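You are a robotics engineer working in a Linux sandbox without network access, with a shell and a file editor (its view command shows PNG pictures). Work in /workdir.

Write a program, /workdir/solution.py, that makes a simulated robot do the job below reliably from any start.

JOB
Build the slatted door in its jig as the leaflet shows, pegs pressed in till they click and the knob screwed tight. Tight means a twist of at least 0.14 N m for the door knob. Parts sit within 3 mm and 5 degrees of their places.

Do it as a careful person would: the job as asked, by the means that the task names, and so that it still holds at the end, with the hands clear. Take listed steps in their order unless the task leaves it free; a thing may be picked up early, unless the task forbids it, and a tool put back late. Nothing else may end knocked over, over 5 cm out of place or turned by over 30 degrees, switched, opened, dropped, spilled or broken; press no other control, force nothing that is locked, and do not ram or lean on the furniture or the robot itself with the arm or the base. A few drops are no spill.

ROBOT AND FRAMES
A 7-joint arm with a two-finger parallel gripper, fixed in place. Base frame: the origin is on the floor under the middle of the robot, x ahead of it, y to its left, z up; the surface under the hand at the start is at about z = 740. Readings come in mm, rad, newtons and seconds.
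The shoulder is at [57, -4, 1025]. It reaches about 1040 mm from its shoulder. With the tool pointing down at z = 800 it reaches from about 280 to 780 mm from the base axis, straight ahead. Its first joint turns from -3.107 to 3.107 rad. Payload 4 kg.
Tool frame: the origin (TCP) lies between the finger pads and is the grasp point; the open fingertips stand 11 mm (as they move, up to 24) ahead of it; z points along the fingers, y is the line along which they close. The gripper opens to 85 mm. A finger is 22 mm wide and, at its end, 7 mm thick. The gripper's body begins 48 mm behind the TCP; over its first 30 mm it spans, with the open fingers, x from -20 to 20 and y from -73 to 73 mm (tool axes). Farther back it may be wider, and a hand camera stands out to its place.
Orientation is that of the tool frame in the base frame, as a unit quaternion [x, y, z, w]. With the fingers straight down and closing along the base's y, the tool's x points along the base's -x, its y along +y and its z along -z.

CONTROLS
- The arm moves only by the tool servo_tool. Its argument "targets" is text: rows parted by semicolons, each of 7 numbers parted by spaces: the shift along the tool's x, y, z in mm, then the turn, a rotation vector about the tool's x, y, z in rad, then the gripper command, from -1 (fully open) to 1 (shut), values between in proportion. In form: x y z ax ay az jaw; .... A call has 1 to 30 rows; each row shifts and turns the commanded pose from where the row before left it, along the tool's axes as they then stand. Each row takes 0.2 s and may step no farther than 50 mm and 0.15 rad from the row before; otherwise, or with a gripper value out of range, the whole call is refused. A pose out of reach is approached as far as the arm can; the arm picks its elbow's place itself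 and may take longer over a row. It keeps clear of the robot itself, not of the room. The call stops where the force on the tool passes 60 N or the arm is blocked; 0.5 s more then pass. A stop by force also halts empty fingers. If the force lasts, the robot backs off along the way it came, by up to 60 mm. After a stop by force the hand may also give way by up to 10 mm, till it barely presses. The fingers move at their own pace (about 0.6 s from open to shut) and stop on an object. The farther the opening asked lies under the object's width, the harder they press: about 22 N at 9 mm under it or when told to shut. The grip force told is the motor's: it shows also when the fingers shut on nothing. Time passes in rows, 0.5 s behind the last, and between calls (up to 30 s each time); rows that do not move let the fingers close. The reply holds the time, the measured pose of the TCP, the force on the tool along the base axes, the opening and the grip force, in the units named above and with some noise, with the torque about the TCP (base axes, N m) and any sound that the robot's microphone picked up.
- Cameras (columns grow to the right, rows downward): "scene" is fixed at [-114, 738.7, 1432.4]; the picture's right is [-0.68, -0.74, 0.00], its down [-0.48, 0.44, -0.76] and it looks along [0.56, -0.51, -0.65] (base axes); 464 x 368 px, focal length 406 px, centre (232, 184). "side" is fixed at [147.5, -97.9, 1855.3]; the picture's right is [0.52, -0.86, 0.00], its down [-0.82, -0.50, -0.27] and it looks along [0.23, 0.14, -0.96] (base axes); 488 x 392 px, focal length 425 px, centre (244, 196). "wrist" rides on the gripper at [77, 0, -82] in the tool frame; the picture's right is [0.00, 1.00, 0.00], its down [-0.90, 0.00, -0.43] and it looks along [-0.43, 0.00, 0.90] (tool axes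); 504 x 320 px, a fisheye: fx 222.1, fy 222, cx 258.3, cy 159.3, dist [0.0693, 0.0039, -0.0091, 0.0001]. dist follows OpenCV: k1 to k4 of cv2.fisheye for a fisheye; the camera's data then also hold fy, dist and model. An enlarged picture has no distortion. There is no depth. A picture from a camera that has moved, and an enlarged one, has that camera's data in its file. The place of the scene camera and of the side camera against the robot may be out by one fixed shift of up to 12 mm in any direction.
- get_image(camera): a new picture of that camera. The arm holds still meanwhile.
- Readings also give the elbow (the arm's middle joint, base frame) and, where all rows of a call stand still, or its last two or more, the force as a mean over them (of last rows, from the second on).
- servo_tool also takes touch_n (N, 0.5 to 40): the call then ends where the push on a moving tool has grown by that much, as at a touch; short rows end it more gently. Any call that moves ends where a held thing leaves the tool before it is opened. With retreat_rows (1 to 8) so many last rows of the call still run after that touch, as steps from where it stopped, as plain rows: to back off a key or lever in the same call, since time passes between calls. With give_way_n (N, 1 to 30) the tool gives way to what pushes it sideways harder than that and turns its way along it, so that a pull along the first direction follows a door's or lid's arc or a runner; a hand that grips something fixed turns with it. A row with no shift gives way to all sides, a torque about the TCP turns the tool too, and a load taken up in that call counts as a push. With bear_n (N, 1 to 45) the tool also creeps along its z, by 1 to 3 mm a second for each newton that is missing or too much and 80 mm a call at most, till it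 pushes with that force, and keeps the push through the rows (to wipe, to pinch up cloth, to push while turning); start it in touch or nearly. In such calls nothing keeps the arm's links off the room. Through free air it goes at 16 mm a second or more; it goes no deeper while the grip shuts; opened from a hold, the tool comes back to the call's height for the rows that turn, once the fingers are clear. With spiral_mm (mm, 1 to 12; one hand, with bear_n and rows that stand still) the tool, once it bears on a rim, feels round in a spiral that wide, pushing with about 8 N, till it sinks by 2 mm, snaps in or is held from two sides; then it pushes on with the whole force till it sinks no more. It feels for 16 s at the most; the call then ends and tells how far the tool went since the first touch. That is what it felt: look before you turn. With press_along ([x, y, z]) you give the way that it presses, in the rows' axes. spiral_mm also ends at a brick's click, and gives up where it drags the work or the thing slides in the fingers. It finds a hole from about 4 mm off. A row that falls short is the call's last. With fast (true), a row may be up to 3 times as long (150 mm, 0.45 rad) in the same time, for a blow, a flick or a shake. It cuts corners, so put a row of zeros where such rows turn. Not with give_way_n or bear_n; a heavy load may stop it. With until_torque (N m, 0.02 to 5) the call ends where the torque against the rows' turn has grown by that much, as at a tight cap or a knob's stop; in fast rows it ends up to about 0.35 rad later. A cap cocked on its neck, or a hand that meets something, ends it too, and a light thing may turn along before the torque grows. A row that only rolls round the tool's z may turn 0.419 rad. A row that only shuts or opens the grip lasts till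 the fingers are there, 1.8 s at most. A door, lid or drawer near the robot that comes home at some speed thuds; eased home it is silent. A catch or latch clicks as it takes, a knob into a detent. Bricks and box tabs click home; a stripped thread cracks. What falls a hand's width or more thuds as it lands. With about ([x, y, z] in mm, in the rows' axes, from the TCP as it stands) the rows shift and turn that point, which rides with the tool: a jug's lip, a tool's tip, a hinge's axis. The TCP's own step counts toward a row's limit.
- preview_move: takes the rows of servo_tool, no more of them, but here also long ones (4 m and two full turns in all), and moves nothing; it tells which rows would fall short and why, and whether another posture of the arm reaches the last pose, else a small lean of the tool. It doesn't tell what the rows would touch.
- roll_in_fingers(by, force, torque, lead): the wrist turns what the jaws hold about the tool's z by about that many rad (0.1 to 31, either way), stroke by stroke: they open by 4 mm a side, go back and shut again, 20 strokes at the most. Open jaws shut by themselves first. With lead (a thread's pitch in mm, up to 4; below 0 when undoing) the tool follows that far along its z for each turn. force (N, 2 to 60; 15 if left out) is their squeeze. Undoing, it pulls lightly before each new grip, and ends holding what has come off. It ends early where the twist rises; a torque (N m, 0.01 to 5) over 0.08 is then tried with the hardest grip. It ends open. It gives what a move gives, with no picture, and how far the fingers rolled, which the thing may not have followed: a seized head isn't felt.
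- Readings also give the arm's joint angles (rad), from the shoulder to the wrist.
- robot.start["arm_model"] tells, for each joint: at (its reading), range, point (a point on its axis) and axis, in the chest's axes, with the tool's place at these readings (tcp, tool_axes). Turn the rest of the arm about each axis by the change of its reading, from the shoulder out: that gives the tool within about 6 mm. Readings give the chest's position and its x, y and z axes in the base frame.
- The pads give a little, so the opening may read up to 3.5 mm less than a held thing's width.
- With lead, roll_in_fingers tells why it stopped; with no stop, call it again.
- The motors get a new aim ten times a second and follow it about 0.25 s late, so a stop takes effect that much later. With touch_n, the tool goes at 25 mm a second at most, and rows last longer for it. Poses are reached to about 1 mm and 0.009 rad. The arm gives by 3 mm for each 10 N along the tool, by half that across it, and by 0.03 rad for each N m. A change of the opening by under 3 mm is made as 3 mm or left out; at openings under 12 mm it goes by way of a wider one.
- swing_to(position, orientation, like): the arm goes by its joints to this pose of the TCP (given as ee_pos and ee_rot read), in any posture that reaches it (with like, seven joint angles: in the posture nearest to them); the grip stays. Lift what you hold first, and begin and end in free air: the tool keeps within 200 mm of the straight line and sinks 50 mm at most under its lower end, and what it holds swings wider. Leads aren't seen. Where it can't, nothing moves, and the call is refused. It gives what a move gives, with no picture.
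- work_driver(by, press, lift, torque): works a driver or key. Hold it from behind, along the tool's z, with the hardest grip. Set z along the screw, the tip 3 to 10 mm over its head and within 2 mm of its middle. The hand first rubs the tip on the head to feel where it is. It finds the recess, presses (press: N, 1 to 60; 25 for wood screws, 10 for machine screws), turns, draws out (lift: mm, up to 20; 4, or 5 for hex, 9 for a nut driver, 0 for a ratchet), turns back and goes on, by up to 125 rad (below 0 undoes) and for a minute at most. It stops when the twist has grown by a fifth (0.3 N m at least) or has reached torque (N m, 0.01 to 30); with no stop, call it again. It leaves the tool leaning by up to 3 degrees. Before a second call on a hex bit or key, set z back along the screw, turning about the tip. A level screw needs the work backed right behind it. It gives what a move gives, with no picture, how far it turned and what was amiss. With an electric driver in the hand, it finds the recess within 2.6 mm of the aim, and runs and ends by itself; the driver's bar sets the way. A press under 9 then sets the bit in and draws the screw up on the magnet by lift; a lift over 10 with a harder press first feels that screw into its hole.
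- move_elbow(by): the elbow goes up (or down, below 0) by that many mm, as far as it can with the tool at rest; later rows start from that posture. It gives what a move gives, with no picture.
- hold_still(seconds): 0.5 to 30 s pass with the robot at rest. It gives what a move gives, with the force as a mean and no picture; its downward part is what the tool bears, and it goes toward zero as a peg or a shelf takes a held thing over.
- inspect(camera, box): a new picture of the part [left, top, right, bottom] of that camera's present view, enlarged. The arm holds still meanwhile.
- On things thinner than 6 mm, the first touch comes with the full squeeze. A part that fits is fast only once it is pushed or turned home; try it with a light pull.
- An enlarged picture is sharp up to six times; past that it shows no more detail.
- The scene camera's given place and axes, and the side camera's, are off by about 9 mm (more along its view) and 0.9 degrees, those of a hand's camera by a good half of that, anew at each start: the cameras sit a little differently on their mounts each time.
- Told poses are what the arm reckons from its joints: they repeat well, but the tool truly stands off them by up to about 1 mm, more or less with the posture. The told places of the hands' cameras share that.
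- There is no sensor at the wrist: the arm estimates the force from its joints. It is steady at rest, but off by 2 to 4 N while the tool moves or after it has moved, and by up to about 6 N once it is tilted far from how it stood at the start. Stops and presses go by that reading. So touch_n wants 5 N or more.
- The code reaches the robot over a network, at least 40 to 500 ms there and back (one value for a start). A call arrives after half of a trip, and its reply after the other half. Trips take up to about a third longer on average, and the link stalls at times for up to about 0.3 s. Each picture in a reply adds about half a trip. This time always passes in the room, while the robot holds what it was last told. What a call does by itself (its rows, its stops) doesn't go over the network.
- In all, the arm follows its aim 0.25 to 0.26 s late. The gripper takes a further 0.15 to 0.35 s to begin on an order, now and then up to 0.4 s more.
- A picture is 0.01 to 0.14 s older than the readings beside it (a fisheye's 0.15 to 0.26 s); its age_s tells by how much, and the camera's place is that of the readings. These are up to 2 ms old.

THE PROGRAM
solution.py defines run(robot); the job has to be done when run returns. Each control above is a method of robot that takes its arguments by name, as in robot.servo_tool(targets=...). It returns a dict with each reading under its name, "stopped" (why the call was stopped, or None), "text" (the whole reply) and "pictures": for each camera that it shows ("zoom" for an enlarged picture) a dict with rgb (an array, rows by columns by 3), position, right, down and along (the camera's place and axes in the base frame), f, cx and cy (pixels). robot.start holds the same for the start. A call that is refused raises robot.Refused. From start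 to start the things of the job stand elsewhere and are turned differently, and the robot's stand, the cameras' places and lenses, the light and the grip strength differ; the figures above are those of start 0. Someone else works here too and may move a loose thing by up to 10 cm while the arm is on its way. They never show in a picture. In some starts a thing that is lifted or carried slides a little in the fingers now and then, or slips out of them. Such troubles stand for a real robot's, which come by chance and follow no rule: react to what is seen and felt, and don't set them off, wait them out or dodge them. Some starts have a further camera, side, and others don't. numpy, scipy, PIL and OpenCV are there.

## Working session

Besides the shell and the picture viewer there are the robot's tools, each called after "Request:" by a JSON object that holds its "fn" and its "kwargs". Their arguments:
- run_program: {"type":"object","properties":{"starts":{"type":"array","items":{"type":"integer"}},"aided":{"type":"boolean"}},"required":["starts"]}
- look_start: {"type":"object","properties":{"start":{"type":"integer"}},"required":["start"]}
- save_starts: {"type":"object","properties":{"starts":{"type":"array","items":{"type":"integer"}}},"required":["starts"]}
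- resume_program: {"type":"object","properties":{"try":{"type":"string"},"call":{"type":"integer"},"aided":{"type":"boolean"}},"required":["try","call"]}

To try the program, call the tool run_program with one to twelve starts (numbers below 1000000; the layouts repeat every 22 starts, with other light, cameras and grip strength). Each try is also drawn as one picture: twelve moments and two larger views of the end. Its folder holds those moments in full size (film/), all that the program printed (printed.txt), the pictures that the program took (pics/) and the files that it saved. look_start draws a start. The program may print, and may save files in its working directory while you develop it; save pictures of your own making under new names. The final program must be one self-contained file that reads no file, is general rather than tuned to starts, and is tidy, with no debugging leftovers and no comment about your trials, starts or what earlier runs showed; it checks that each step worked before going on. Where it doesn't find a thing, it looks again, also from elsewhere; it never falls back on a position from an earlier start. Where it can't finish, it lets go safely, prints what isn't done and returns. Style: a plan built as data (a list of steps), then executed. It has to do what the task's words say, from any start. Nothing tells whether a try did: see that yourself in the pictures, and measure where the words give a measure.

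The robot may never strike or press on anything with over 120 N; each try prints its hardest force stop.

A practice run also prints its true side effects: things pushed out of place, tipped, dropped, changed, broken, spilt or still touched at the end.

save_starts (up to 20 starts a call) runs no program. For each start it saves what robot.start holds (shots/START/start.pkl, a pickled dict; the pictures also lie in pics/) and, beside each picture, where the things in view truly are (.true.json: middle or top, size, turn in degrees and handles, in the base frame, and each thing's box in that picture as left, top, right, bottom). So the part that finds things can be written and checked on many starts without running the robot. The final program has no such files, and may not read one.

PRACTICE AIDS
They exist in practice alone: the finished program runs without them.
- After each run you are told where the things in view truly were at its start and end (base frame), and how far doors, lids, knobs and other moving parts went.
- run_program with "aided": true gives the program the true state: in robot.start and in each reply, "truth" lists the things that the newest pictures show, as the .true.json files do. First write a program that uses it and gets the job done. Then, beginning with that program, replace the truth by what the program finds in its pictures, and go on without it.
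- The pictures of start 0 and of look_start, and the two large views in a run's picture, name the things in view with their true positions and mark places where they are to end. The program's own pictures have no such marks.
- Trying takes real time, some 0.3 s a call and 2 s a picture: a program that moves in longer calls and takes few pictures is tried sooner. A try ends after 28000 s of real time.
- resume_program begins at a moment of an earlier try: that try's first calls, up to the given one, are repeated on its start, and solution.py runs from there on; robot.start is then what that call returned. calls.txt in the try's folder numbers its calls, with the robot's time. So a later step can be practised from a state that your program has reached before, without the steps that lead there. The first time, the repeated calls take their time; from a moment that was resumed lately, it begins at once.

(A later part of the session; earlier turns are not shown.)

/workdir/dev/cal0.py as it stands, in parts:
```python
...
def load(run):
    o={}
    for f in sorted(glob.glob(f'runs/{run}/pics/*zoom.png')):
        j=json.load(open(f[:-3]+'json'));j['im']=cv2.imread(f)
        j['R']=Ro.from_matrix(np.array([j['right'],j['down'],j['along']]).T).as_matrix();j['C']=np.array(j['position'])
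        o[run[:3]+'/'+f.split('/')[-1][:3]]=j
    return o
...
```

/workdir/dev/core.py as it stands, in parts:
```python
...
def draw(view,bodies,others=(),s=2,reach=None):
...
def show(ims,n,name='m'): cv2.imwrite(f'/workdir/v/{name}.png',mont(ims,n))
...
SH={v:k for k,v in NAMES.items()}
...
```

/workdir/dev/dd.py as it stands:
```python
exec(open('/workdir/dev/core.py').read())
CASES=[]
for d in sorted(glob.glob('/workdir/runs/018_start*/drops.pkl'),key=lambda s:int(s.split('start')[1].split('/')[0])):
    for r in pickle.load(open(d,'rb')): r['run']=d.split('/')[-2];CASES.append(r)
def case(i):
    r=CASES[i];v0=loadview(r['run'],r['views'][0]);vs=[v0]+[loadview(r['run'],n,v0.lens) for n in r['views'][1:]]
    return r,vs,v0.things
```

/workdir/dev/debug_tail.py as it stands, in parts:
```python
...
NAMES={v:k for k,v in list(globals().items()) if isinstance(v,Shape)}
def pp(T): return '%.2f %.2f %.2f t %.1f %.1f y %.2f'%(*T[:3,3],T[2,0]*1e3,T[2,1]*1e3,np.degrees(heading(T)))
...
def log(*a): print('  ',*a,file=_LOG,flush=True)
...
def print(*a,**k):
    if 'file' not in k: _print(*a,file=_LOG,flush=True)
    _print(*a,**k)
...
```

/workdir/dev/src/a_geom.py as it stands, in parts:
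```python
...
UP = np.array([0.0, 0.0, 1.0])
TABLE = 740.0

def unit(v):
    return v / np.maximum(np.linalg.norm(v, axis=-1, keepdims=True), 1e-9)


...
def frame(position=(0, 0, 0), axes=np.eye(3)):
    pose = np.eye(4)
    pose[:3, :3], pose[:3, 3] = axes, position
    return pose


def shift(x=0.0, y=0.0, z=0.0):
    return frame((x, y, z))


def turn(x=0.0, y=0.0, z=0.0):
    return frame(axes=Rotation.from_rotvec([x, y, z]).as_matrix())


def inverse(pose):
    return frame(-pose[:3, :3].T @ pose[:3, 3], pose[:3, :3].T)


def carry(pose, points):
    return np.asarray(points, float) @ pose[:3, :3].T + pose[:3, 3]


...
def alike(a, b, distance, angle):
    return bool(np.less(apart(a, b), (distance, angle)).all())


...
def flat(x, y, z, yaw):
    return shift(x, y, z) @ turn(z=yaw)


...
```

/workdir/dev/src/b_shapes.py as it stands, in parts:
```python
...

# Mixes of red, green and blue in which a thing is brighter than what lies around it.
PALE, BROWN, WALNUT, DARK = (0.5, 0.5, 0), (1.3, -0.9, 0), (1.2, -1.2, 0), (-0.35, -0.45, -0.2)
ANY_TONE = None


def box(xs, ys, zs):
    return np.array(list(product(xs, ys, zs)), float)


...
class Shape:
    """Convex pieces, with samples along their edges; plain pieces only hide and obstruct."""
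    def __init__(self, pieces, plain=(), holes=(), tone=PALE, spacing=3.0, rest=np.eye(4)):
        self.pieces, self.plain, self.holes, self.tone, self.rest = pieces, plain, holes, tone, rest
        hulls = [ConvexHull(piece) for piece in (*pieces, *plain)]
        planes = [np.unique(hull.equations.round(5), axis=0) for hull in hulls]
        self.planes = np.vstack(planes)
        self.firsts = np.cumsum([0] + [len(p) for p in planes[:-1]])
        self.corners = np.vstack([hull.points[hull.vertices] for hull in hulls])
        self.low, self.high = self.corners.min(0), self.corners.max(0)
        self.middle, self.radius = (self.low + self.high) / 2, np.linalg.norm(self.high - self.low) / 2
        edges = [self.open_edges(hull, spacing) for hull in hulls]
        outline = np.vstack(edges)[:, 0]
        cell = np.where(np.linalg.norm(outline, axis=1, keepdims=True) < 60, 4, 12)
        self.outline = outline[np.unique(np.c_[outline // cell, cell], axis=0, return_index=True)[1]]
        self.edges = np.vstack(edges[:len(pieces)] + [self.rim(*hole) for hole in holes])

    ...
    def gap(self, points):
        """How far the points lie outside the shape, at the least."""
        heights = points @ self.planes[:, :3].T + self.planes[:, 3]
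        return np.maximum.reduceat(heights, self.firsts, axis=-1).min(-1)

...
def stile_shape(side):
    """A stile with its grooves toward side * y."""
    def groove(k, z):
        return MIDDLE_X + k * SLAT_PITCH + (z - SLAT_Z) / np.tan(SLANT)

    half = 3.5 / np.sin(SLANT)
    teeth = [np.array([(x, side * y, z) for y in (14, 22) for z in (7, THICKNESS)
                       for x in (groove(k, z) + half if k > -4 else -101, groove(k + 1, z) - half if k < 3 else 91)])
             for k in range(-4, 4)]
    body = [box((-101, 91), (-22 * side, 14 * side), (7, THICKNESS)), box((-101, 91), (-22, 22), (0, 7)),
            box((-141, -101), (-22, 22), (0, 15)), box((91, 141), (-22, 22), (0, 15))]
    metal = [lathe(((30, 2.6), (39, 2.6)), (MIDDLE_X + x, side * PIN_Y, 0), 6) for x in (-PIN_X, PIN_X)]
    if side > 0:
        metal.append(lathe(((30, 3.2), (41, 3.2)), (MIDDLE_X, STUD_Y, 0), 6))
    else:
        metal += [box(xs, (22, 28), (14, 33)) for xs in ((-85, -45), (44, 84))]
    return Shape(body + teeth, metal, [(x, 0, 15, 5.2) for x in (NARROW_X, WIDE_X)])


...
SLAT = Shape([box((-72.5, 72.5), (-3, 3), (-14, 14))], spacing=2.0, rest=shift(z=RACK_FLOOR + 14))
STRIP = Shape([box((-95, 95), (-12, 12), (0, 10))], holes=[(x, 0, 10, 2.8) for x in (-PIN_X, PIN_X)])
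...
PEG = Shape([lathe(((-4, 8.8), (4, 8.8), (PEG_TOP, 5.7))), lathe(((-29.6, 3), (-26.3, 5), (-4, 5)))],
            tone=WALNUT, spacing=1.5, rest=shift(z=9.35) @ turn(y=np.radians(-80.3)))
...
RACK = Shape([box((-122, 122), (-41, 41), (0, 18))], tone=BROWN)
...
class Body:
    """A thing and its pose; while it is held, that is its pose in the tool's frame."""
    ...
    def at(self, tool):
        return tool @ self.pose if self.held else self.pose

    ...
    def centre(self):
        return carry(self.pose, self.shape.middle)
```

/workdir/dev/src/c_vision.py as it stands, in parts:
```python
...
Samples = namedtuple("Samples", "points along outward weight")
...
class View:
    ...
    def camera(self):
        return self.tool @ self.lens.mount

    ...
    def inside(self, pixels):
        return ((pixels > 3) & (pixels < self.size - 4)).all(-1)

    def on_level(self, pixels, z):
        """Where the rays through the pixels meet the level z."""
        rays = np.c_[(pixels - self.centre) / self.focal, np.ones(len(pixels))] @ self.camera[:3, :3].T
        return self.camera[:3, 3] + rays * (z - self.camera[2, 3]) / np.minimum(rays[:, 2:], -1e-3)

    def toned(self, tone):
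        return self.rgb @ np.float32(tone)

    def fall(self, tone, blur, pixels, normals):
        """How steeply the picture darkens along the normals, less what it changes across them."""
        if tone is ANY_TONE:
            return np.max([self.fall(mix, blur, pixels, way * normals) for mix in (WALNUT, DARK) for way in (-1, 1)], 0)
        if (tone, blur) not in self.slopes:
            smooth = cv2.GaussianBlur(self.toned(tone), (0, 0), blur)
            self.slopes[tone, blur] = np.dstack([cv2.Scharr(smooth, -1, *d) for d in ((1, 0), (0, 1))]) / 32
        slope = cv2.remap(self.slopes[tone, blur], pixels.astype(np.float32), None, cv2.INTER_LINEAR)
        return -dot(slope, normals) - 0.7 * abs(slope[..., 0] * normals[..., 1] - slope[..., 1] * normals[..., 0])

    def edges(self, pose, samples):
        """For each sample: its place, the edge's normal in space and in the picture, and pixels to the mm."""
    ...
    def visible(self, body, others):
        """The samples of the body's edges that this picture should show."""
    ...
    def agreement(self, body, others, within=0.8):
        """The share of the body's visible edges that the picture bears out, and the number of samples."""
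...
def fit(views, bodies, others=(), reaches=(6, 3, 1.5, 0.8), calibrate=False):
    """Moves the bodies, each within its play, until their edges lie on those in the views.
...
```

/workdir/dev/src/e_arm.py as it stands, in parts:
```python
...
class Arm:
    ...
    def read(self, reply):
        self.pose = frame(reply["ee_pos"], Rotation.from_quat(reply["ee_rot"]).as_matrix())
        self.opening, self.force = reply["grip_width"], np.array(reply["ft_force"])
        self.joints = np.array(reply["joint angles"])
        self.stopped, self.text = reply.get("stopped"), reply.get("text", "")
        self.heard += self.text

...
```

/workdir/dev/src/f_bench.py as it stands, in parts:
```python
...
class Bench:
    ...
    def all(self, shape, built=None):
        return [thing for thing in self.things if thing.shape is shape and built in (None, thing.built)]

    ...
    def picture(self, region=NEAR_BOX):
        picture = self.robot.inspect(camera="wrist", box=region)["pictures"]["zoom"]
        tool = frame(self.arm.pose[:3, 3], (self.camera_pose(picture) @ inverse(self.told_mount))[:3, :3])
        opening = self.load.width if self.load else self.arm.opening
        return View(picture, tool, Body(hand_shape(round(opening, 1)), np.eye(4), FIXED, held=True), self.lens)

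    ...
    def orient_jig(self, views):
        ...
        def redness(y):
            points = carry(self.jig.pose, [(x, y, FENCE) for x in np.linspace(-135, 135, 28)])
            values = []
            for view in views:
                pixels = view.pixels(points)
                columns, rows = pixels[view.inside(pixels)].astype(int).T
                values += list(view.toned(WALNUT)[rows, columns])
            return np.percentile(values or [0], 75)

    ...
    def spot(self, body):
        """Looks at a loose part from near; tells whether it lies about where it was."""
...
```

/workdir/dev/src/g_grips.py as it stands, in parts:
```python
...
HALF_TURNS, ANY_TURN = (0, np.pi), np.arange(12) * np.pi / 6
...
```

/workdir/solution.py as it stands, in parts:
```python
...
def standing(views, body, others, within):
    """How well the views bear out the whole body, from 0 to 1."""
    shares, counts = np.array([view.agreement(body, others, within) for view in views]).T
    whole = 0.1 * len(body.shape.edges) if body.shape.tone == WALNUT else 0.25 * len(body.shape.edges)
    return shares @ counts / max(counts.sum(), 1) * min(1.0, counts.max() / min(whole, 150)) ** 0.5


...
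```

View /workdir/v/m.png

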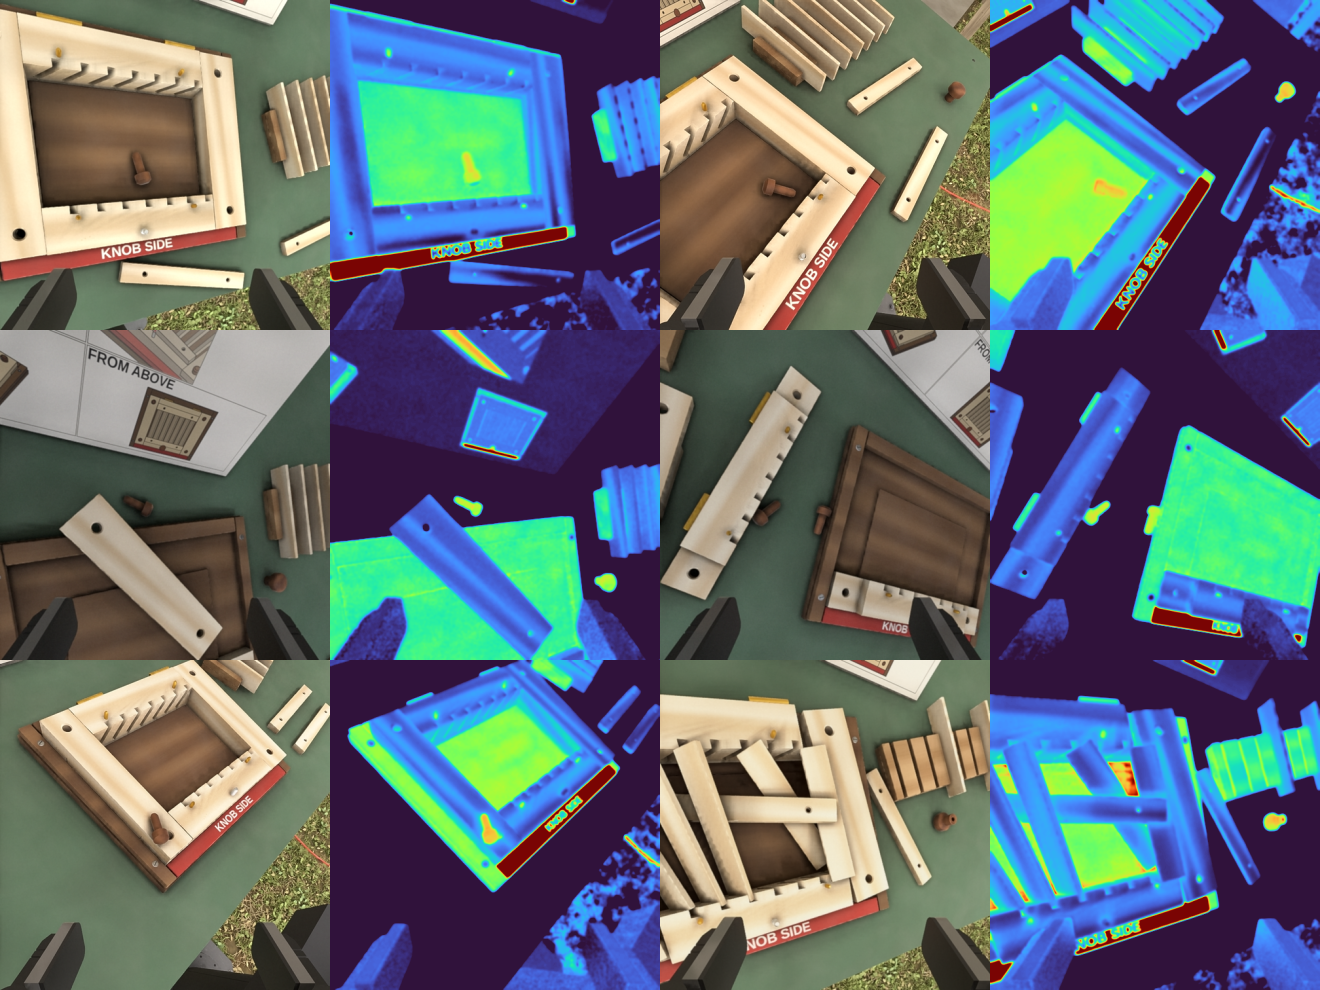

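```bash
cd /workdir; cp -r dev/src dev/src_018; python3 - <<'E'
p='/workdir/dev/src/b_shapes.py';s=open(p).read()
s=s.replace('''# Mixes of red, green and blue in which a thing is brighter than what lies around it.
PALE, BROWN, WALNUT, DARK = (0.5, 0.5, 0), (1.3, -0.9, 0), (1.2, -1.2, 0), (-0.35, -0.45, -0.2)
ANY_TONE = None
''','''# Mixes of red, green and blue in which a thing is brighter than what lies around it.
PALE, BROWN, RED, DARK = (0.5, 0.5, 0), (1.3, -0.9, 0), (1.2, -1.2, 0), (-0.35, -0.45, -0.2)
WALNUT, ANY_TONE = "the ratio of red to green", "any change of colour"
''')
open(p,'w').write(s)
p='/workdir/dev/src/c_vision.py';s=open(p).read()
s=s.replace('''    def toned(self, tone):
        return self.rgb @ np.float32(tone)
''','''    def toned(self, tone):
        if tone is WALNUT:
            ratio = np.log(cv2.GaussianBlur(self.rgb, (0, 0), 0.7) + 4) @ np.float32((1, -1, 0))
            return np.interp(ratio, (-0.3, 0.25, 0.6), (-60, 0, 90)).astype(np.float32)
        return self.rgb @ np.float32(tone)
''').replace("for mix in (WALNUT, DARK)","for mix in (RED, DARK)")
s=s.replace('''        rays = np.c_[(pixels - self.centre) / self.focal, np.ones(len(pixels))] @ self.camera[:3, :3].T
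''','''        rays = np.c_[(pixels - self.centre) / self.focal, np.ones(len(pixels))] @ self.camera[:3, :3].T
''')
open(p,'w').write(s)
p='/workdir/dev/src/f_bench.py';s=open(p).read()
s=s.replace("view.toned(WALNUT)[rows, columns]","view.toned(RED)[rows, columns]")
open(p,'w').write(s)
E
cat > dev/src/d_find.py <<'E'
# ---------------------------------------------------------------- finding things anew

TUMBLED = (20, 20, 20, 0.4, 0.4, 0.4)


@lru_cache(maxsize=None)
def upper_samples(shape, roll, count=90):
    """Samples round the faces that look up when the shape is rolled so about its length."""
    up = turn(x=roll)[2, :3]
    points, along, first, second = shape.edges.transpose(1, 0, 2)
    swap = ((second - first) @ up > 0)[:, None]
    face, other = np.where(swap, second, first), np.where(swap, first, second)
    keep = (face @ up > 0.4) & (other @ up < 0.3)
    lengthwise = abs(along[:, 0]) > 0.99
    for kind in (lengthwise, ~lengthwise):
        members = np.flatnonzero(keep & kind)
        keep[members] = np.arange(len(members)) % max(1, round(2 * len(members) / count)) == 0
    return Samples(points[keep], along[keep], Shape.outward(face, other)[keep], np.ones(keep.sum()))


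@lru_cache(maxsize=None)
def long_edge(shape, roll, side):
    """The y and z of the rolled shape's long upper edge toward side * y."""
    samples = upper_samples(shape, roll)
    points, outward = carry(turn(x=roll), samples.points), carry(turn(x=roll), samples.outward)
    return points[np.argmax(side * points[:, 1] + 100 * side * outward[:, 1]), 1:]


def segments(view, tone):
    """The picture's straight edges, as pairs of pixels with the brighter side on their left."""
    grey = (view.toned(tone) + 60 * (tone != PALE)).clip(0, 255).astype(np.uint8)
    lines = cv2.createLineSegmentDetector().detect(grey)[0]
    return [] if lines is None else [line for line in lines.reshape(-1, 2, 2) if np.linalg.norm(line[1] - line[0]) >= 12]


def on_line(views, shape, roll, side, a, b):
    """The pose, and its score, in which one long edge of the rolled shape runs through the points a and b."""
    length, span = shape.high[0] - shape.low[0], np.linalg.norm(b - a)
    if not 0.14 * length < span < length + 12 or np.hypot(*a[:2]) > 1150:
        return 0.0, None
    samples, along = upper_samples(shape, roll), side * (a - b) / span
    pose = flat(*(a + b) / 2, np.arctan2(along[1], along[0])) @ turn(y=-np.arcsin(along[2]))
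    pose = pose @ shift(0, *-long_edge(shape, roll, side)) @ turn(x=roll)
    slides = np.arange(-8 - (length - span) / 2, 8 + (length - span) / 2, 2.5)
    score = 0.0
    for view in views:
        places, _, normals, _ = view.edges(pose, samples._replace(points=samples.points + slides[:, None, None] * (1, 0, 0)))
        pixels = view.pixels(places)
        seen = (view.fall(shape.tone, 1.5, pixels, normals) / 6).clip(-0.3, 1)
        score = score + np.where(view.inside(pixels), seen, 0.1).mean(1) / len(views)
    return score.max(), pose @ shift(slides[score.argmax()])


def leading(guesses, least, count):
    """The poses of the best guesses, without repeats."""
    poses = []
    for score, pose in sorted(guesses, key=lambda guess: -guess[0]):
        if score > least and len(poses) < count and not any(alike(pose, other, 4, 0.1) for other in poses):
            poses.append(pose)
    return poses


def resting_bars(view, shape):
    """Poses in which the shape rests as usual, with a long upper edge on a straight edge of the picture."""
    guesses = [on_line([view], shape, 0.0, side, *view.on_level(line, TABLE + shape.rest[2, 3] + long_edge(shape, 0.0, side)[1]))
               for line, side in product(segments(view, shape.tone), (-1, 1))]
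    return leading(guesses, 0.3, 24 if shape is SLAT else 6)


def strange_lines(views, known):
    """The ends of those straight edges over the table that the views agree on and that no known thing has."""
    heights, shares = TABLE + np.arange(1, 90, 1.5), np.linspace(0.05, 0.95, 12)[:, None]
    lines = []
    for view in views:
        for line in (line for line in segments(view, PALE) if np.linalg.norm(line[1] - line[0]) > 24):
            ends = np.array([view.on_level(line, z) for z in heights])
            a, b = (ends[index.ravel(), k] for k, index in enumerate(np.indices((len(heights),) * 2)))
            gentle = abs(unit(b - a)[:, 2]) < 0.65
            points = a[gentle, None] * (1 - shares) + b[gentle, None] * shares
            score = 0.0
            for other in (other for other in views if other is not view):
                pixels = other.pixels(points)
                normals = unit(pixels[:, -1:] - pixels[:, :1])[..., ::-1] * (-1, 1)
                score = score + np.sqrt((other.fall(PALE, 1.2, pixels, normals) / 15).clip(0, 1)).mean(1) / (len(views) - 1)
            best = points[score.argmax()]
            gaps = [thing.shape.gap(carry(inverse(thing.pose), best)) for thing in known]
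            if score.max() > 0.3 and (np.min([best[:, 2] - TABLE, *gaps], axis=0) > 2).mean() > 0.5:
                lines.append(best[[0, -1]])
    return lines


def fallen_bars(views, shape, known):
    """Poses in which the shape lies any way, with a long edge on a line that the views show."""
    rolls = np.arange(12 if shape in (SLAT, STRIP) else 24) * np.pi / 12
    guesses = [on_line(views, shape, roll, side, a, b) for a, b in strange_lines(views, known) for roll in rolls for side in (-1, 1)]
    return leading(guesses, 0.15, 30)


def resting_spots(view, shape, known):
    """Poses that rest the shape on a small walnut-coloured spot which no known thing accounts for."""
    red, green, _ = cv2.GaussianBlur(view.rgb, (0, 0), 1.0).transpose(2, 0, 1)
    mask = ((red > 1.22 * green) & (red > green + 8)).astype(np.uint8)
    for body in known:
        corners = carry(body.at(view.tool), body.shape.corners)
        if (carry(inverse(view.camera), corners)[:, 2] > 10).all():
            cv2.fillConvexPoly(mask, cv2.convexHull(view.pixels(corners).astype(np.int32)), 0)
    mask = cv2.morphologyEx(mask, cv2.MORPH_OPEN, np.ones((3, 3), np.uint8))
    _, _, stats, middles = cv2.connectedComponentsWithStats(mask)
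    middle = carry(shape.rest, shape.corners.mean(0) / 2 + shape.middle / 2)
    poses = []
    for area, place in zip(stats[1:, cv2.CC_STAT_AREA], view.on_level(middles[1:], TABLE + middle[2])):
        size = area * (carry(inverse(view.camera), place)[2] / view.focal) ** 2
        if 0.15 < size / shape.radius ** 2 < 3.5 and np.hypot(*place[:2]) < 1150:
            yaws = ANY_TURN if shape is PEG else [0]
            poses += [flat(*place[:2], TABLE, yaw) @ shift(-middle[0], -middle[1]) @ shape.rest for yaw in yaws]
    return poses


def fallen_spots(views, shape, known):
    """Poses that put the shape, turned any way, where all views show a walnut-coloured spot."""
    middle = views[0].on_level(views[0].size[None] / 2, TABLE)[0]
    across = np.arange(-220, 221, 3.0)
    cells = np.stack(np.meshgrid(across, across, np.arange(6, 58, 3.0)), -1).reshape(len(across), -1, 3) + middle
    seen = []
    for view in views:
        walnut = view.toned(WALNUT)
        walnut = np.where(cv2.dilate(walnut, np.ones((5, 5))) < 89, walnut, 0).clip(0)
        spots = cv2.GaussianBlur(walnut, (0, 0), view.focal / 90) - cv2.GaussianBlur(walnut, (0, 0), view.focal / 24)
        seen.append(cv2.remap(spots, view.pixels(cells).astype(np.float32), None, cv2.INTER_LINEAR).ravel())
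    seen = np.sort(seen, axis=0)
    score, cells = seen[0] + seen[1] + 0.2 * seen[-1], cells.reshape(-1, 3)
    cells, score = cells[score > 3], score[score > 3]
    for thing in known:
        score[thing.shape.gap(carry(inverse(thing.pose), cells)) < (5 if thing.shape.tone == WALNUT else 1)] = 0
    turns = [turn(z=yaw) @ turn(y=-1.45) for yaw in ANY_TURN] + [np.eye(4), turn(y=np.pi)]
    poses = []
    while len(poses) < 5 * len(turns) and score.any():
        cell = cells[score.argmax()]
        score[np.linalg.norm(cells - cell, axis=1) < 22] = 0
        poses += [frame(cell) @ turned @ frame(-shape.corners.mean(0) / 2 - shape.middle / 2) for turned in turns]
    return poses


def standing(views, body, others, within):
    """How well the views bear out the whole body, from 0 to 1."""
    shares, counts = np.array([view.agreement(body, others, within) for view in views]).T
    whole = 45 if body.shape.tone == WALNUT else min(0.25 * len(body.shape.edges), 150)
    return shares @ counts / max(counts.sum(), 1) * min(1.0, counts.max() / whole) ** 0.5


def overlap(a, b):
    if np.linalg.norm(a.centre - b.centre) > a.shape.radius + b.shape.radius:
        return False
    if {a.shape, b.shape} == {SLAT, RACK}:
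        return False
    inner = [(p.shape.outline + 0.3 * (p.shape.middle - p.shape.outline), p, q) for p, q in ((a, b), (b, a))]
    return any((q.shape.gap(carry(inverse(q.pose) @ p.pose, points)) < -1).any() for points, p, q in inner)


def find(views, wanted, known, within=1.0, least=0.6):
    """New bodies for the wanted shapes (a list, with repeats) where they rest as usual, best matches first."""
    rated = []
    for shape, view in product(dict.fromkeys(wanted), views):
        spots = shape.tone == WALNUT
        for pose in resting_spots(view, shape, known) if spots else resting_bars(view, shape):
            body = Body(shape, pose)
            if any(overlap(body, other) for other in known):
                continue
            fit([view], [body], known, (5, 2.5) if spots else (4,))
            tried = any(other.shape is shape and alike(other.pose, body.pose, 2, 0.1) for _, other in rated)
            if not tried and view.agreement(body, known, 1.5 * within)[0] > least - 0.1:
                fit(views, [body], known, (3 * within, 1.5 * within))
                rated.append((standing(views, body, known, within), body))
    found, wanted = [], list(wanted)
    for score, body in sorted(rated, key=lambda pair: -pair[0]):
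        if score > least and body.shape in wanted and not any(overlap(body, other) for other in found):
            log("found", NAMES[body.shape], "%.2f" % score, pp(body.pose))
            found.append(body)
            wanted.remove(body.shape)
    return found


def find_fallen(views, shape, known):
    """Bodies of the shape that lie any way, from views far apart, with their scores."""
    rated = []
    for pose in (fallen_spots if shape.tone == WALNUT else fallen_bars)(views, shape, known):
        body = Body(shape, pose, TUMBLED)
        fit(views, [body], known, (6, 3))
        if standing(views, body, known, 1.5) > 0.4 and not any(alike(other.pose, body.pose, 1, 0.05) for _, other in rated):
            fit(views, [body], known, (3, 1.5, 1))
            if not any(overlap(body, other) for other in known):
                rated.append((standing(views, body, known, 0.8), body))
    return sorted(rated, key=lambda pair: -pair[0])


E
sed -i 's/^HALF_TURNS, ANY_TURN = .*$//' dev/src/g_grips.py
sed -i 's/^TABLE = 740.0$/TABLE = 740.0\nHALF_TURNS, ANY_TURN = (0, np.pi), np.arange(12) * np.pi \/ 6/' dev/src/a_geom.py
cat > dev/q3.py <<'E'
exec(open('/workdir/dev/dd.py').read())
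TN={'KNOB_STILE':'knob stile','HINGE_STILE':'hinge stile','NARROW_RAIL':'narrow','WIDE_RAIL':'wide','SLAT':'slat','STRIP':'strip','PEG':'peg','KNOB':'door knob'}
runs=sorted({c['run'] for c in CASES})[int(sys.argv[1])::2]
out={}
for run in runs:
    extra=[]
    for i,c in enumerate(CASES):
        if c['run']!=run: continue
        r,vs,known=case(i);t=time.time();sh=SH[r['shape']]
        rated=find_fallen(vs,sh,known+extra)
        s='%2d %-11s %4.1fs'%(i,r['shape'],time.time()-t)
        if rated:
            sc,b=rated[0];tr=[x for tt in r['truth'] for x in tt if TN[r['shape']] in x['name'] and 'centre' in x]
            d=min([np.linalg.norm(b.centre-x['centre']) for x in tr],default=-1)
            rival=next((x for x,o in rated if np.linalg.norm(o.centre-b.centre)>6 or abs(o.pose[:3,2]@b.pose[:3,2])<.9),0)
            s+=' %.2f rival %.2f truth %.1f moved %.0f z %.1f up %s'%(sc,rival,d,np.linalg.norm((b.centre-carry(r['drop'],sh.middle))[:2]),b.centre[2]-740,b.pose[2,:3])
            out[i]=(sc,b.pose,[(NAMES[e.shape],e.pose) for e in extra])
            if sc>.55: extra=extra+[b]
        print(s,flush=True)
pickle.dump(out,open('/workdir/dev/fall%s.pkl'%sys.argv[1],'wb'))
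E
(python3 dev/q3.py 0 > /tmp/a.txt 2>&1 & python3 dev/q3.py 1 > /tmp/b.txt 2>&1; wait); sort -n /tmp/a.txt /tmp/b.txt
```

```text
 0 PEG          3.0s
 1 PEG          3.1s 0.96 rival 0.54 truth 109.6 moved 38 z 7.7 up [ 0.93 -0.32  0.16]
 2 PEG          2.9s 0.58 rival 0.52 truth 9.0 moved 8 z 56.1 up [0.61 0.14 0.78]
 3 SLAT         8.3s 0.50 rival 0.00 truth 69.0 moved 76 z 50.2 up [-0.01  0.77 -0.64]
 4 SLAT         9.7s 0.99 rival 0.50 truth 2.4 moved 112 z 2.9 up [-0.  1.  0.]
 5 SLAT        13.5s 0.99 rival 0.00 truth 2.5 moved 70 z 30.9 up [0.   0.01 1.  ]
 6 KNOB         3.3s 0.71 rival 0.52 truth -1.0 moved 36 z 56.2 up [-0.01 -0.    1.  ]
 7 HINGE_STILE 15.2s 0.92 rival 0.72 truth 1.3 moved 42 z 19.1 up [ 0. -0.  1.]
 8 NARROW_RAIL 13.2s 1.00 rival 0.58 truth 1.3 moved 62 z 15.1 up [-0.  0.  1.]
 9 PEG          3.1s 0.80 rival 0.47 truth 1.8 moved 67 z 9.1 up [0.98 0.11 0.19]
10 WIDE_RAIL   15.0s 1.00 rival 0.46 truth 0.9 moved 68 z 34.8 up [ 0.04 -0.03  1.  ]
11 PEG          2.9s 0.97 rival 0.66 truth 1.9 moved 30 z 8.7 up [0.96 0.19 0.18]
12 KNOB         3.1s 0.84 rival 0.39 truth -1.0 moved 13 z 13.5 up [ 0.88 -0.22  0.43]
13 SLAT         6.7s 0.97 rival 0.00 truth 0.5 moved 28 z 44.6 up [ 0.  1. -0.]
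14 SLAT         7.0s 0.86 rival 0.00 truth 0.9 moved 29 z 46.7 up [0.16 0.99 0.06]
15 SLAT         7.1s 0.96 rival 0.00 truth 0.8 moved 39 z 20.7 up [ 0.  1. -0.]
16 STRIP        9.9s 0.88 rival 0.00 truth 0.5 moved 26 z 53.6 up [-0.06  0.08 -0.99]
17 STRIP        5.7s 0.98 rival 0.90 truth 0.8 moved 3 z 4.8 up [-0.  0. -1.]
18 KNOB         4.5s 0.99 rival 0.79 truth -1.0 moved 37 z 14.1 up [ 0.03 -0.    1.  ]
19 PEG          3.0s 0.96 rival 0.56 truth 1.5 moved 27 z 7.1 up [ 0.98 -0.08  0.18]
20 PEG          2.9s 0.94 rival 0.51 truth 81.9 moved 74 z 7.2 up [0.98 0.04 0.17]
21 PEG          2.6s
22 SLAT         8.7s
23 SLAT         9.4s
24 SLAT        10.2s
25 PEG          4.2s 0.94 rival 0.61 truth 0.8 moved 64 z 7.5 up [ 0.92 -0.35  0.18]
26 PEG          3.9s 0.38 rival 0.00 truth 12.1 moved 3 z 62.8 up [ 0.15 -0.14 -0.98]
27 KNOB         4.3s 0.99 rival 0.85 truth -1.0 moved 29 z 14.1 up [-0.03  0.06  1.  ]
28 SLAT         8.0s 0.49 rival 0.00 truth 20.8 moved 68 z 48.8 up [ 0.    0.43 -0.9 ]
29 SLAT        11.0s 0.98 rival 0.64 truth 1.1 moved 58 z 21.0 up [ 0.   -0.01 -1.  ]
30 SLAT         8.8s 0.95 rival 0.59 truth 1.1 moved 2 z 44.2 up [-0.  1.  0.]
31 STRIP        9.9s 0.99 rival 0.78 truth 1.4 moved 81 z 51.7 up [ 0.   -0.04 -1.  ]
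32 STRIP        9.1s 0.98 rival 0.87 truth -1.0 moved 68 z 4.3 up [-0. -0. -1.]
33 KNOB         2.7s
34 SLAT        10.7s 0.97 rival 0.70 truth 0.7 moved 34 z 31.9 up [-0.   -0.01 -1.  ]
35 SLAT         8.6s 0.86 rival 0.00 truth 1.1 moved 74 z 30.0 up [-0.36  0.92  0.14]
36 SLAT         9.2s 0.91 rival 0.00 truth 1.2 moved 89 z 16.8 up [ 0.13  0.94 -0.31]
37 STRIP        8.1s 0.98 rival 0.87 truth 1.0 moved 18 z 20.9 up [-0.14  0.24 -0.96]
38 HINGE_STILE 15.5s 0.94 rival 0.71 truth 0.8 moved 59 z 19.5 up [0. 0. 1.]
39 NARROW_RAIL 16.9s 0.94 rival 0.48 truth 0.6 moved 26 z 45.4 up [-0. -0.  1.]
40 WIDE_RAIL   15.6s 0.99 rival 0.56 truth 0.6 moved 39 z 15.2 up [-0.  0.  1.]
41 KNOB         3.9s 1.00 rival 0.91 truth -1.0 moved 79 z 13.6 up [ 0.   -0.03 -1.  ]
42 PEG          3.2s 0.59 rival 0.46 truth 14.8 moved 15 z -3.9 up [-0.05 -0.11  0.99]
43 PEG          3.7s 0.97 rival 0.62 truth 89.7 moved 110 z 6.4 up [0.98 0.11 0.18]
44 PEG          3.8s 0.98 rival 0.50 truth 1.3 moved 52 z 6.8 up [ 0.98 -0.09  0.18]
45 PEG          3.4s 1.00 rival 0.52 truth 0.6 moved 50 z 7.7 up [ 0.98 -0.03  0.18]
46 PEG          3.3s
47 SLAT        12.0s 0.98 rival 0.58 truth 1.4 moved 67 z 12.0 up [-0.   -0.61 -0.79]
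48 SLAT        10.1s 1.00 rival 0.00 truth 0.7 moved 45 z 41.5 up [0.24 0.87 0.43]
49 SLAT        14.3s 0.98 rival 0.59 truth 1.1 moved 63 z 32.0 up [-0. -0. -1.]
```

```bash
cd /workdir; python3 - <<'E'
p='/workdir/dev/src/b_shapes.py';s=open(p).read()
old=s[s.index("        outline = np.vstack(edges)[:, 0]"):s.index("        self.edges = np.vstack(edges[:len(pieces)]")]
s=s.replace(old,'''        outline, _, first, second = np.vstack(edges).transpose(1, 0, 2)
        cell = np.where(np.linalg.norm(outline, axis=1, keepdims=True) < 60, 4, 12)
        sparse = np.unique(np.c_[outline // cell, cell], axis=0, return_index=True)[1]
        self.outline, self.core = outline[sparse], (outline - 3 * unit(first + second))[sparse]
''')
open(p,'w').write(s)
p='/workdir/dev/src/d_find.py';s=open(p).read()
old=s[s.index("def overlap(a, b):"):s.index("def find(views")]
s=s.replace(old,'''def overlap(a, b):
    """Whether two bodies reach into each other, other than a slat into its slot or a peg into a hole."""
    shapes = {a.shape, b.shape}
    slotted = shapes == {SLAT, RACK} or len(shapes) == 2 and any(p.shape is PEG and p.pose[2, 2] > 0.9 for p in (a, b))
    if slotted or np.linalg.norm(a.centre - b.centre) > a.shape.radius + b.shape.radius:
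        return False
    return any((q.shape.gap(carry(inverse(q.pose) @ p.pose, p.shape.core)) < -0.5).any() for p, q in ((a, b), (b, a)))


''')
s=s.replace('''            if any(overlap(body, other) for other in known):
                continue
            fit([view], [body], known, (5, 2.5) if spots else (4,))
''','''            if any(other.shape is not RACK and other.shape.gap(carry(inverse(other.pose), body.centre)) < 0 for other in known):
                continue
            fit([view], [body], known, (5, 2.5) if spots else (4,))
''').replace("not any(overlap(body, other) for other in found):","not any(overlap(body, other) for other in known + found):")
s=s.replace("            if not any(overlap(body, other) for other in known):\n","            if carry(body.pose, shape.corners)[:, 2].min() > TABLE - 4 and not any(overlap(body, other) for other in known):\n")
open(p,'w').write(s)
E
(python3 dev/q3.py 0 > /tmp/a.txt 2>&1 & python3 dev/q3.py 1 > /tmp/b.txt 2>&1; wait); sort -n /tmp/a.txt /tmp/b.txt | awk '$4<0.85 || $1==21|| $1==22|| $1==23|| $1==24|| $1==3|| $1==28|| $1==46|| $1==0 || $1==2|| $1==26'
cat > dev/q4.py <<'E'
exec(open('/workdir/dev/dd.py').read())
F={**pickle.load(open('/workdir/dev/fall0.pkl','rb')),**pickle.load(open('/workdir/dev/fall1.pkl','rb'))}
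ims=[]
for i in map(int,sys.argv[1:]):
    r,vs,known=case(i);sh=SH[r['shape']];b=Body(sh,F[i][1] if i in F else r['drop'])
    for v in vs:
        im=draw(v,[b],known+[Body(SH[n],p) for n,p in (F[i][2] if i in F else [])],s=2);c=(v.pixels(b.centre)*2).astype(int);h=int(sh.radius*2.6+50)
        im=cv2.getRectSubPix(im,(2*h,2*h),tuple(map(float,c)));im=cv2.resize(im,(230,230),interpolation=cv2.INTER_AREA);cv2.putText(im,'%d %.2f'%(i,F[i][0] if i in F else 0),(3,14),0,.5,(0,255,0),1);ims.append(im)
show(ims,6)
E
```

```text
 0 PEG          2.8s
 2 PEG          3.2s 0.88 rival 0.58 truth 1.0 moved 1 z 52.6 up [0.09 0.   1.  ]
 3 SLAT         8.2s 0.89 rival 0.00 truth 2.7 moved 11 z 29.8 up [-0.    0.63  0.78]
 6 KNOB         3.1s 0.71 rival 0.52 truth -1.0 moved 36 z 56.2 up [-0.01 -0.    1.  ]
 9 PEG          2.9s 0.80 rival 0.47 truth 1.8 moved 67 z 9.1 up [0.98 0.11 0.19]
12 KNOB         3.2s 0.84 rival 0.39 truth -1.0 moved 13 z 13.5 up [ 0.88 -0.22  0.43]
13 SLAT         6.3s
21 PEG          2.6s
22 SLAT         8.0s 0.89 rival 0.00 truth 1.1 moved 19 z 34.1 up [0.22 0.98 0.01]
23 SLAT         8.5s 0.84 rival 0.00 truth 1.3 moved 30 z 40.3 up [ 0.3   0.95 -0.06]
24 SLAT         8.9s 0.95 rival 0.00 truth 1.3 moved 88 z 33.7 up [0.21 0.98 0.05]
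26 PEG          3.0s 0.83 rival 0.38 truth 1.2 moved 1 z 51.6 up [-0.07  0.03  1.  ]
28 SLAT         7.2s 0.93 rival 0.00 truth 1.3 moved 31 z 36.8 up [-0.26  0.96 -0.  ]
33 KNOB         2.8s
42 PEG          3.1s 0.41 rival 0.00 truth 17.2 moved 17 z 19.6 up [ 0.17 -0.09 -0.98]
46 PEG          2.7s
```

```bash
cd /workdir; cat > dev/q5.py <<'E'
exec(open('/workdir/dev/dd.py').read())
F={}
for i in map(int,sys.argv[1:]):
    r,vs,known=case(i);sh=SH[r['shape']]
    ps=(fallen_spots if sh.tone==WALNUT else fallen_bars)(vs,sh,known)
    print(i,'drop',carry(r['drop'],sh.middle),[carry(p,sh.middle).round() for p in ps[::14]] if sh.tone==WALNUT else '')
    rs=[]
    for p in ps:
        b=Body(sh,p,TUMBLED);fit(vs,[b],known,(6,3));s=standing(vs,b,known,1.5);fit(vs,[b],known,(3,1.5,1))
        rs.append((standing(vs,b,known,.8),s,b))
    rs.sort(key=lambda x:-x[0])
    for sc,s,b in rs[:2]: print('   %.2f %.2f'%(sc,s),b.centre,b.pose[2,:3],[NAMES[o.shape] for o in known if overlap(b,o)],[v.agreement(b,known)[1] for v in vs])
    F[i]=(rs[0][0],rs[0][2].pose,[])
old=pickle.load(open('/workdir/dev/fall1.pkl','rb'));old.update(F);pickle.dump(old,open('/workdir/dev/fall1.pkl','wb'))
E
python3 dev/q5.py 0 13 21 46 42 33; python3 dev/q4.py 0 13 21 46 42 33 6 12
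```

```text
0 drop [395.45  15.76 816.23] [array([401.,  34., 791.]), array([419.,  19., 788.]), array([425., -23., 776.]), array([428.,  -8., 755.]), array([416.,  46., 764.])]
   0.91 0.36 [408.38  25.46 789.29] [0.98 0.04 0.17] [] [72, 83, 70]
   0.49 0.65 [404.56  25.54 783.09] [ 0.27 -0.62  0.73] ['NARROW_RAIL'] [56, 42, 54]
13 drop [ 505.01 -178.01  822.45] 
   0.97 1.00 [ 523.84 -198.3   784.6 ] [ 0.  1. -0.] ['FRAME'] [172, 175, 175]
   0.97 1.00 [ 523.84 -198.3   784.6 ] [-0.  1.  0.] ['FRAME'] [172, 175, 175]
21 drop [438.67 -40.22 813.89] [array([448., -14., 767.]), array([469.,  -8., 761.]), array([424.,  91., 755.]), array([436., -29., 797.]), array([448., -47., 755.])]
   0.46 0.43 [446.86 -18.05 754.59] [ 0.   -0.48  0.88] ['JIG'] [48, 32, 54]
   0.31 0.36 [448.16 -13.37 775.24] [ 0.07 -0.03 -1.  ] [] [39, 70, 87]
46 drop [412.8  -44.83 815.05] [array([462.,   3., 767.]), array([444.,  -6., 758.]), array([444., -15., 794.]), array([ 543., -162.,  761.]), array([426., -33., 770.])]
   0.53 0.60 [ 553.82 -164.32  744.23] [ 0.99 -0.16 -0.01] ['RACK'] [31, 30, 28]
   0.46 0.49 [448.38  -2.44 756.08] [ 1.   -0.    0.04] ['JIG'] [72, 72, 62]
42 drop [598.1  173.77 817.02] [array([598., 189., 749.]), array([589., 168., 746.]), array([748., 162., 782.]), array([652.,  15., 773.]), array([652.,  78., 776.])]
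   0.59 0.62 [594.37 188.11 736.06] [-0.05 -0.11  0.99] [] [41, 59, 72]
   0.49 0.49 [585.21 164.45 743.4 ] [ 0.98 -0.01 -0.21] ['JIG'] [65, 67, 47]
33 drop [457.54 -83.94 819.11] [array([433.,  68., 773.]), array([517., -58., 791.]), array([439.,  41., 776.]), array([538., -46., 782.]), array([553., -49., 764.])]
   0.34 0.43 [432.75  56.4  771.04] [ 0.86  0.04 -0.5 ] ['SLAT', 'SLAT'] [36, 30, 45]
   0.31 0.29 [430.96  56.25 767.95] [ 0.85  0.09 -0.53] ['SLAT'] [65, 31, 51]
```

View /workdir/v/m.png

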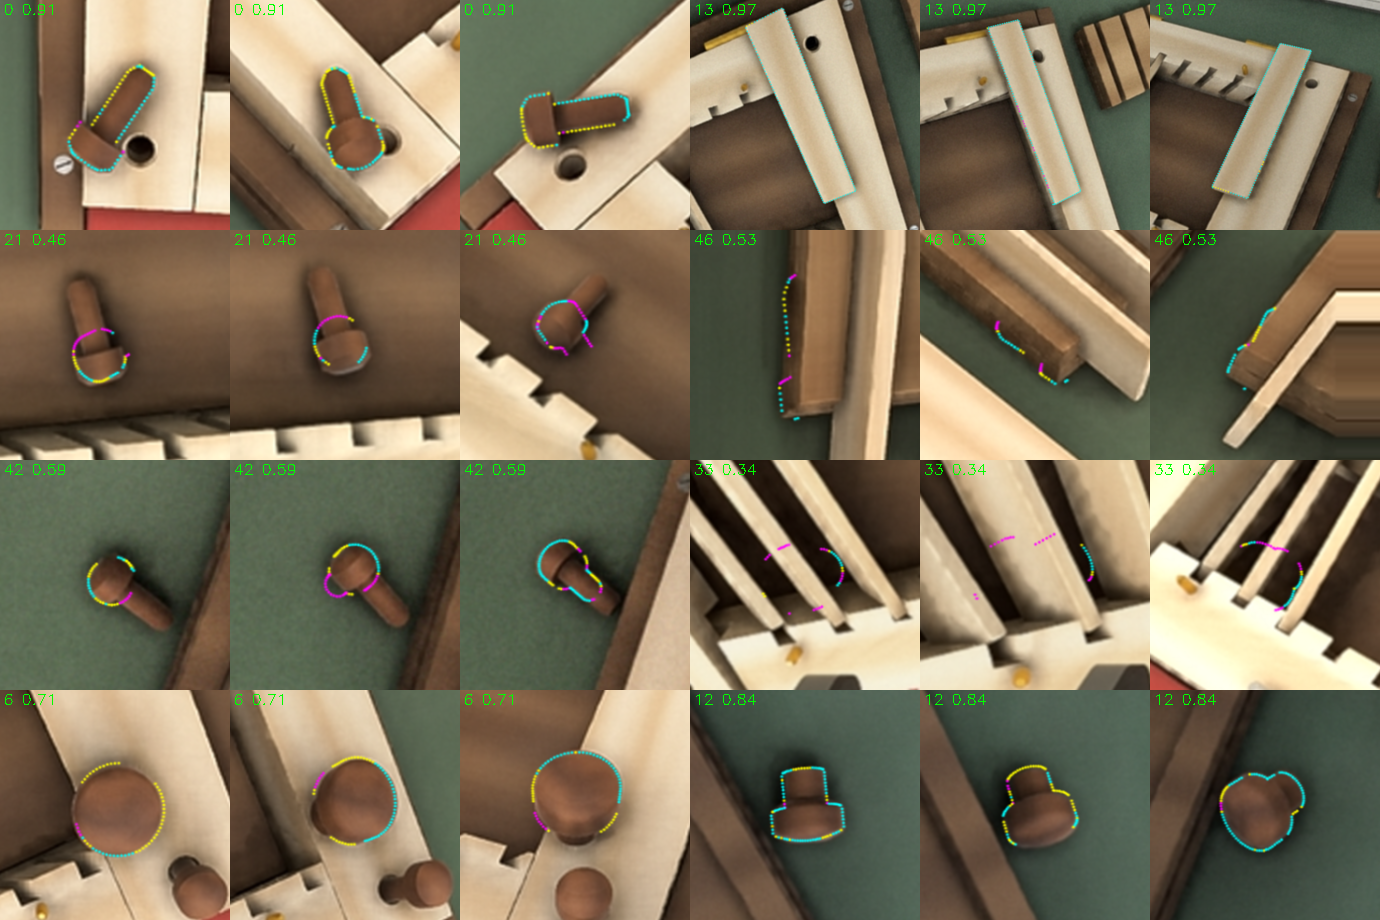

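```bash
cd /workdir; python3 - <<'E'
p='/workdir/dev/src/b_shapes.py';s=open(p).read()
s=s.replace("box(xs, (22, 28), (14, 33))","box(xs, (22, 28), (14, 31.5))")
open(p,'w').write(s)
p='/workdir/dev/src/d_find.py';s=open(p).read()
old=s[s.index("    turns = [turn(z=yaw) @ turn(y=-1.45)"):s.index("def standing(")]
s=s.replace(old,'''    turns = [turn(z=yaw) @ turn(y=tilt) for yaw in ANY_TURN for tilt in (1.0, 1.4, 1.9)] + [np.eye(4), turn(y=np.pi)]
    guesses = []
    while len(guesses) < 6 * len(turns) and score.any():
        cell = cells[score.argmax()]
        score[np.linalg.norm(cells - cell, axis=1) < 22] = 0
        guesses += [settled(views, Body(shape, frame(cell) @ turned @ frame(-shape.middle)), known) for turned in turns]
    return leading(guesses, 0.15, 30)


def settled(views, body, known):
    """The best score and pose of a small body, among shifts of up to 12 mm."""
    shifts = box(*[np.arange(-12, 13, 3)] * 2, np.arange(-9, 10, 4.5))
    total, count = np.zeros(len(shifts)), 0
    for view in views:
        samples = view.visible(body, ())
        if len(samples.points):
            places, _, normals, _ = view.edges(body.pose, samples)
            total += np.sqrt((view.fall(WALNUT, 2.0, view.pixels(places + shifts[:, None]), normals) / 8).clip(0, 1)).sum(1)
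            count += len(places)
    total[shifts[:, 2] < TABLE - 3 - carry(body.pose, body.shape.corners)[:, 2].min()] = 0
    return total.max() / max(count, 100), frame(shifts[total.argmax()]) @ body.pose


''')
s=s.replace("settled(views, Body(shape, frame(cell) @ turned @ frame(-shape.middle)), known)","settled(views, Body(shape, frame(cell) @ turned @ frame(-shape.middle)))").replace("def settled(views, body, known)","def settled(views, body)")
open(p,'w').write(s)
E
sed -i 's/if c\[.run.\]!=run: continue/if c["run"]!=run or len(sys.argv)>2 and c["shape"] not in sys.argv[2:]: continue/' dev/q3.py
(python3 dev/q3.py 0 > /tmp/a.txt 2>&1 & python3 dev/q3.py 1 > /tmp/b.txt 2>&1; wait); sort -n /tmp/a.txt /tmp/b.txt | awk '$4<0.85 || $2=="PEG" || $2=="KNOB"'
```

```text
 0 PEG          4.6s 0.91 rival 0.42 truth 1.1 moved 16 z 49.3 up [-0.56  0.81  0.17]
 1 PEG          4.4s 0.97 rival 0.54 truth 109.5 moved 38 z 7.6 up [-0.96 -0.24  0.17]
 2 PEG          4.5s 0.87 rival 0.56 truth 1.9 moved 2 z 52.6 up [ 0.02 -0.05  1.  ]
 6 KNOB         4.8s 0.69 rival 0.53 truth -1.0 moved 36 z 56.2 up [-0.01 -0.01  1.  ]
 9 PEG          4.6s 0.80 rival 0.39 truth 1.8 moved 67 z 9.1 up [-0.96  0.21  0.19]
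11 PEG          4.0s 0.97 rival 0.69 truth 1.9 moved 30 z 8.8 up [-0.97 -0.18  0.18]
12 KNOB         4.8s 0.85 rival 0.53 truth -1.0 moved 14 z 13.6 up [-0.64  0.64  0.43]
18 KNOB         5.0s 0.97 rival 0.78 truth -1.0 moved 37 z 14.2 up [0.02 0.02 1.  ]
19 PEG          4.0s 0.96 rival 0.56 truth 1.4 moved 27 z 7.2 up [-0.98  0.03  0.18]
20 PEG          4.4s 0.95 rival 0.44 truth 81.9 moved 74 z 7.2 up [-0.96 -0.22  0.16]
21 PEG          3.8s 0.65 rival 0.42 truth 2.4 moved 34 z 22.3 up [-0.96  0.22  0.19]
23 SLAT         9.2s
25 PEG          4.3s 0.94 rival 0.47 truth 0.9 moved 64 z 7.4 up [-0.98 -0.08  0.18]
26 PEG          4.5s 0.80 rival 0.48 truth 1.3 moved 1 z 51.6 up [-0.08  0.01  1.  ]
27 KNOB         5.0s 0.99 rival 0.82 truth -1.0 moved 29 z 14.1 up [-0.02  0.06  1.  ]
33 KNOB         3.8s
41 KNOB         4.1s 1.00 rival 0.61 truth -1.0 moved 79 z 13.6 up [ 0.01 -0.03 -1.  ]
42 PEG          4.2s 0.88 rival 0.56 truth 1.3 moved 9 z 6.9 up [-0.93  0.33  0.16]
43 PEG          4.5s 0.97 rival 0.62 truth 89.7 moved 110 z 6.4 up [-0.98 -0.05  0.18]
44 PEG          4.2s 0.97 rival 0.61 truth 1.2 moved 52 z 6.9 up [-0.98 -0.03  0.18]
45 PEG          4.0s 1.00 rival 0.57 truth 0.6 moved 50 z 7.7 up [-0.98 -0.06  0.19]
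46 PEG          4.0s 0.58 rival 0.36 truth 261.8 moved 55 z 21.0 up [-0.92  0.13  0.36]
48 SLAT         9.1s
```

```bash
cd /workdir; cat > dev/q6.py <<'E'
exec(open('/workdir/dev/dd.py').read())
F={**pickle.load(open('/workdir/dev/fall0.pkl','rb')),**pickle.load(open('/workdir/dev/fall1.pkl','rb'))}
ims=[]
for i in (21,46,6):
    r,vs,known=case(i);sh=SH[r['shape']]
    for tone in (WALNUT,ANY_TONE):
        b=Body(sh,F[i][1],TUMBLED);b.tone=tone;fit(vs,[b],known,(3,1.5,1));print(i,tone,standing(vs,b,known,.8),standing(vs,b,known,1.2),b.centre,b.pose[2,:3])
        for v in vs:
            im=draw(v,[b],known,s=3);c=(v.pixels(b.centre)*3).astype(int);h=115
            ims.append(cv2.getRectSubPix(im,(2*h,2*h),tuple(map(float,c))))
show(ims,6)
E
python3 dev/q6.py
```

```text
21 the ratio of red to green 0.5847575796768794 0.6838827619667607 [456.64 -10.82 761.89] [-0.97  0.13  0.18]
21 any change of colour 0.7896072754445851 0.8003215602926541 [454.73 -11.04 763.98] [-0.94  0.28  0.17]
46 the ratio of red to green 0.5654127677291823 0.6332350338773622 [448.39  -2.42 760.93] [-0.9   0.24  0.36]
46 any change of colour 0.7242629943684384 0.7284351411094833 [448.12  -1.67 763.65] [-0.99  0.08  0.13]
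6 the ratio of red to green 0.7189351093373603 0.8231229489629253 [ 431.93 -206.56  796.23] [-0.01 -0.01  1.  ]
6 any change of colour 0.9196719798245796 0.9280847034878139 [ 431.76 -206.36  797.18] [-0.02  0.02  1.  ]
```

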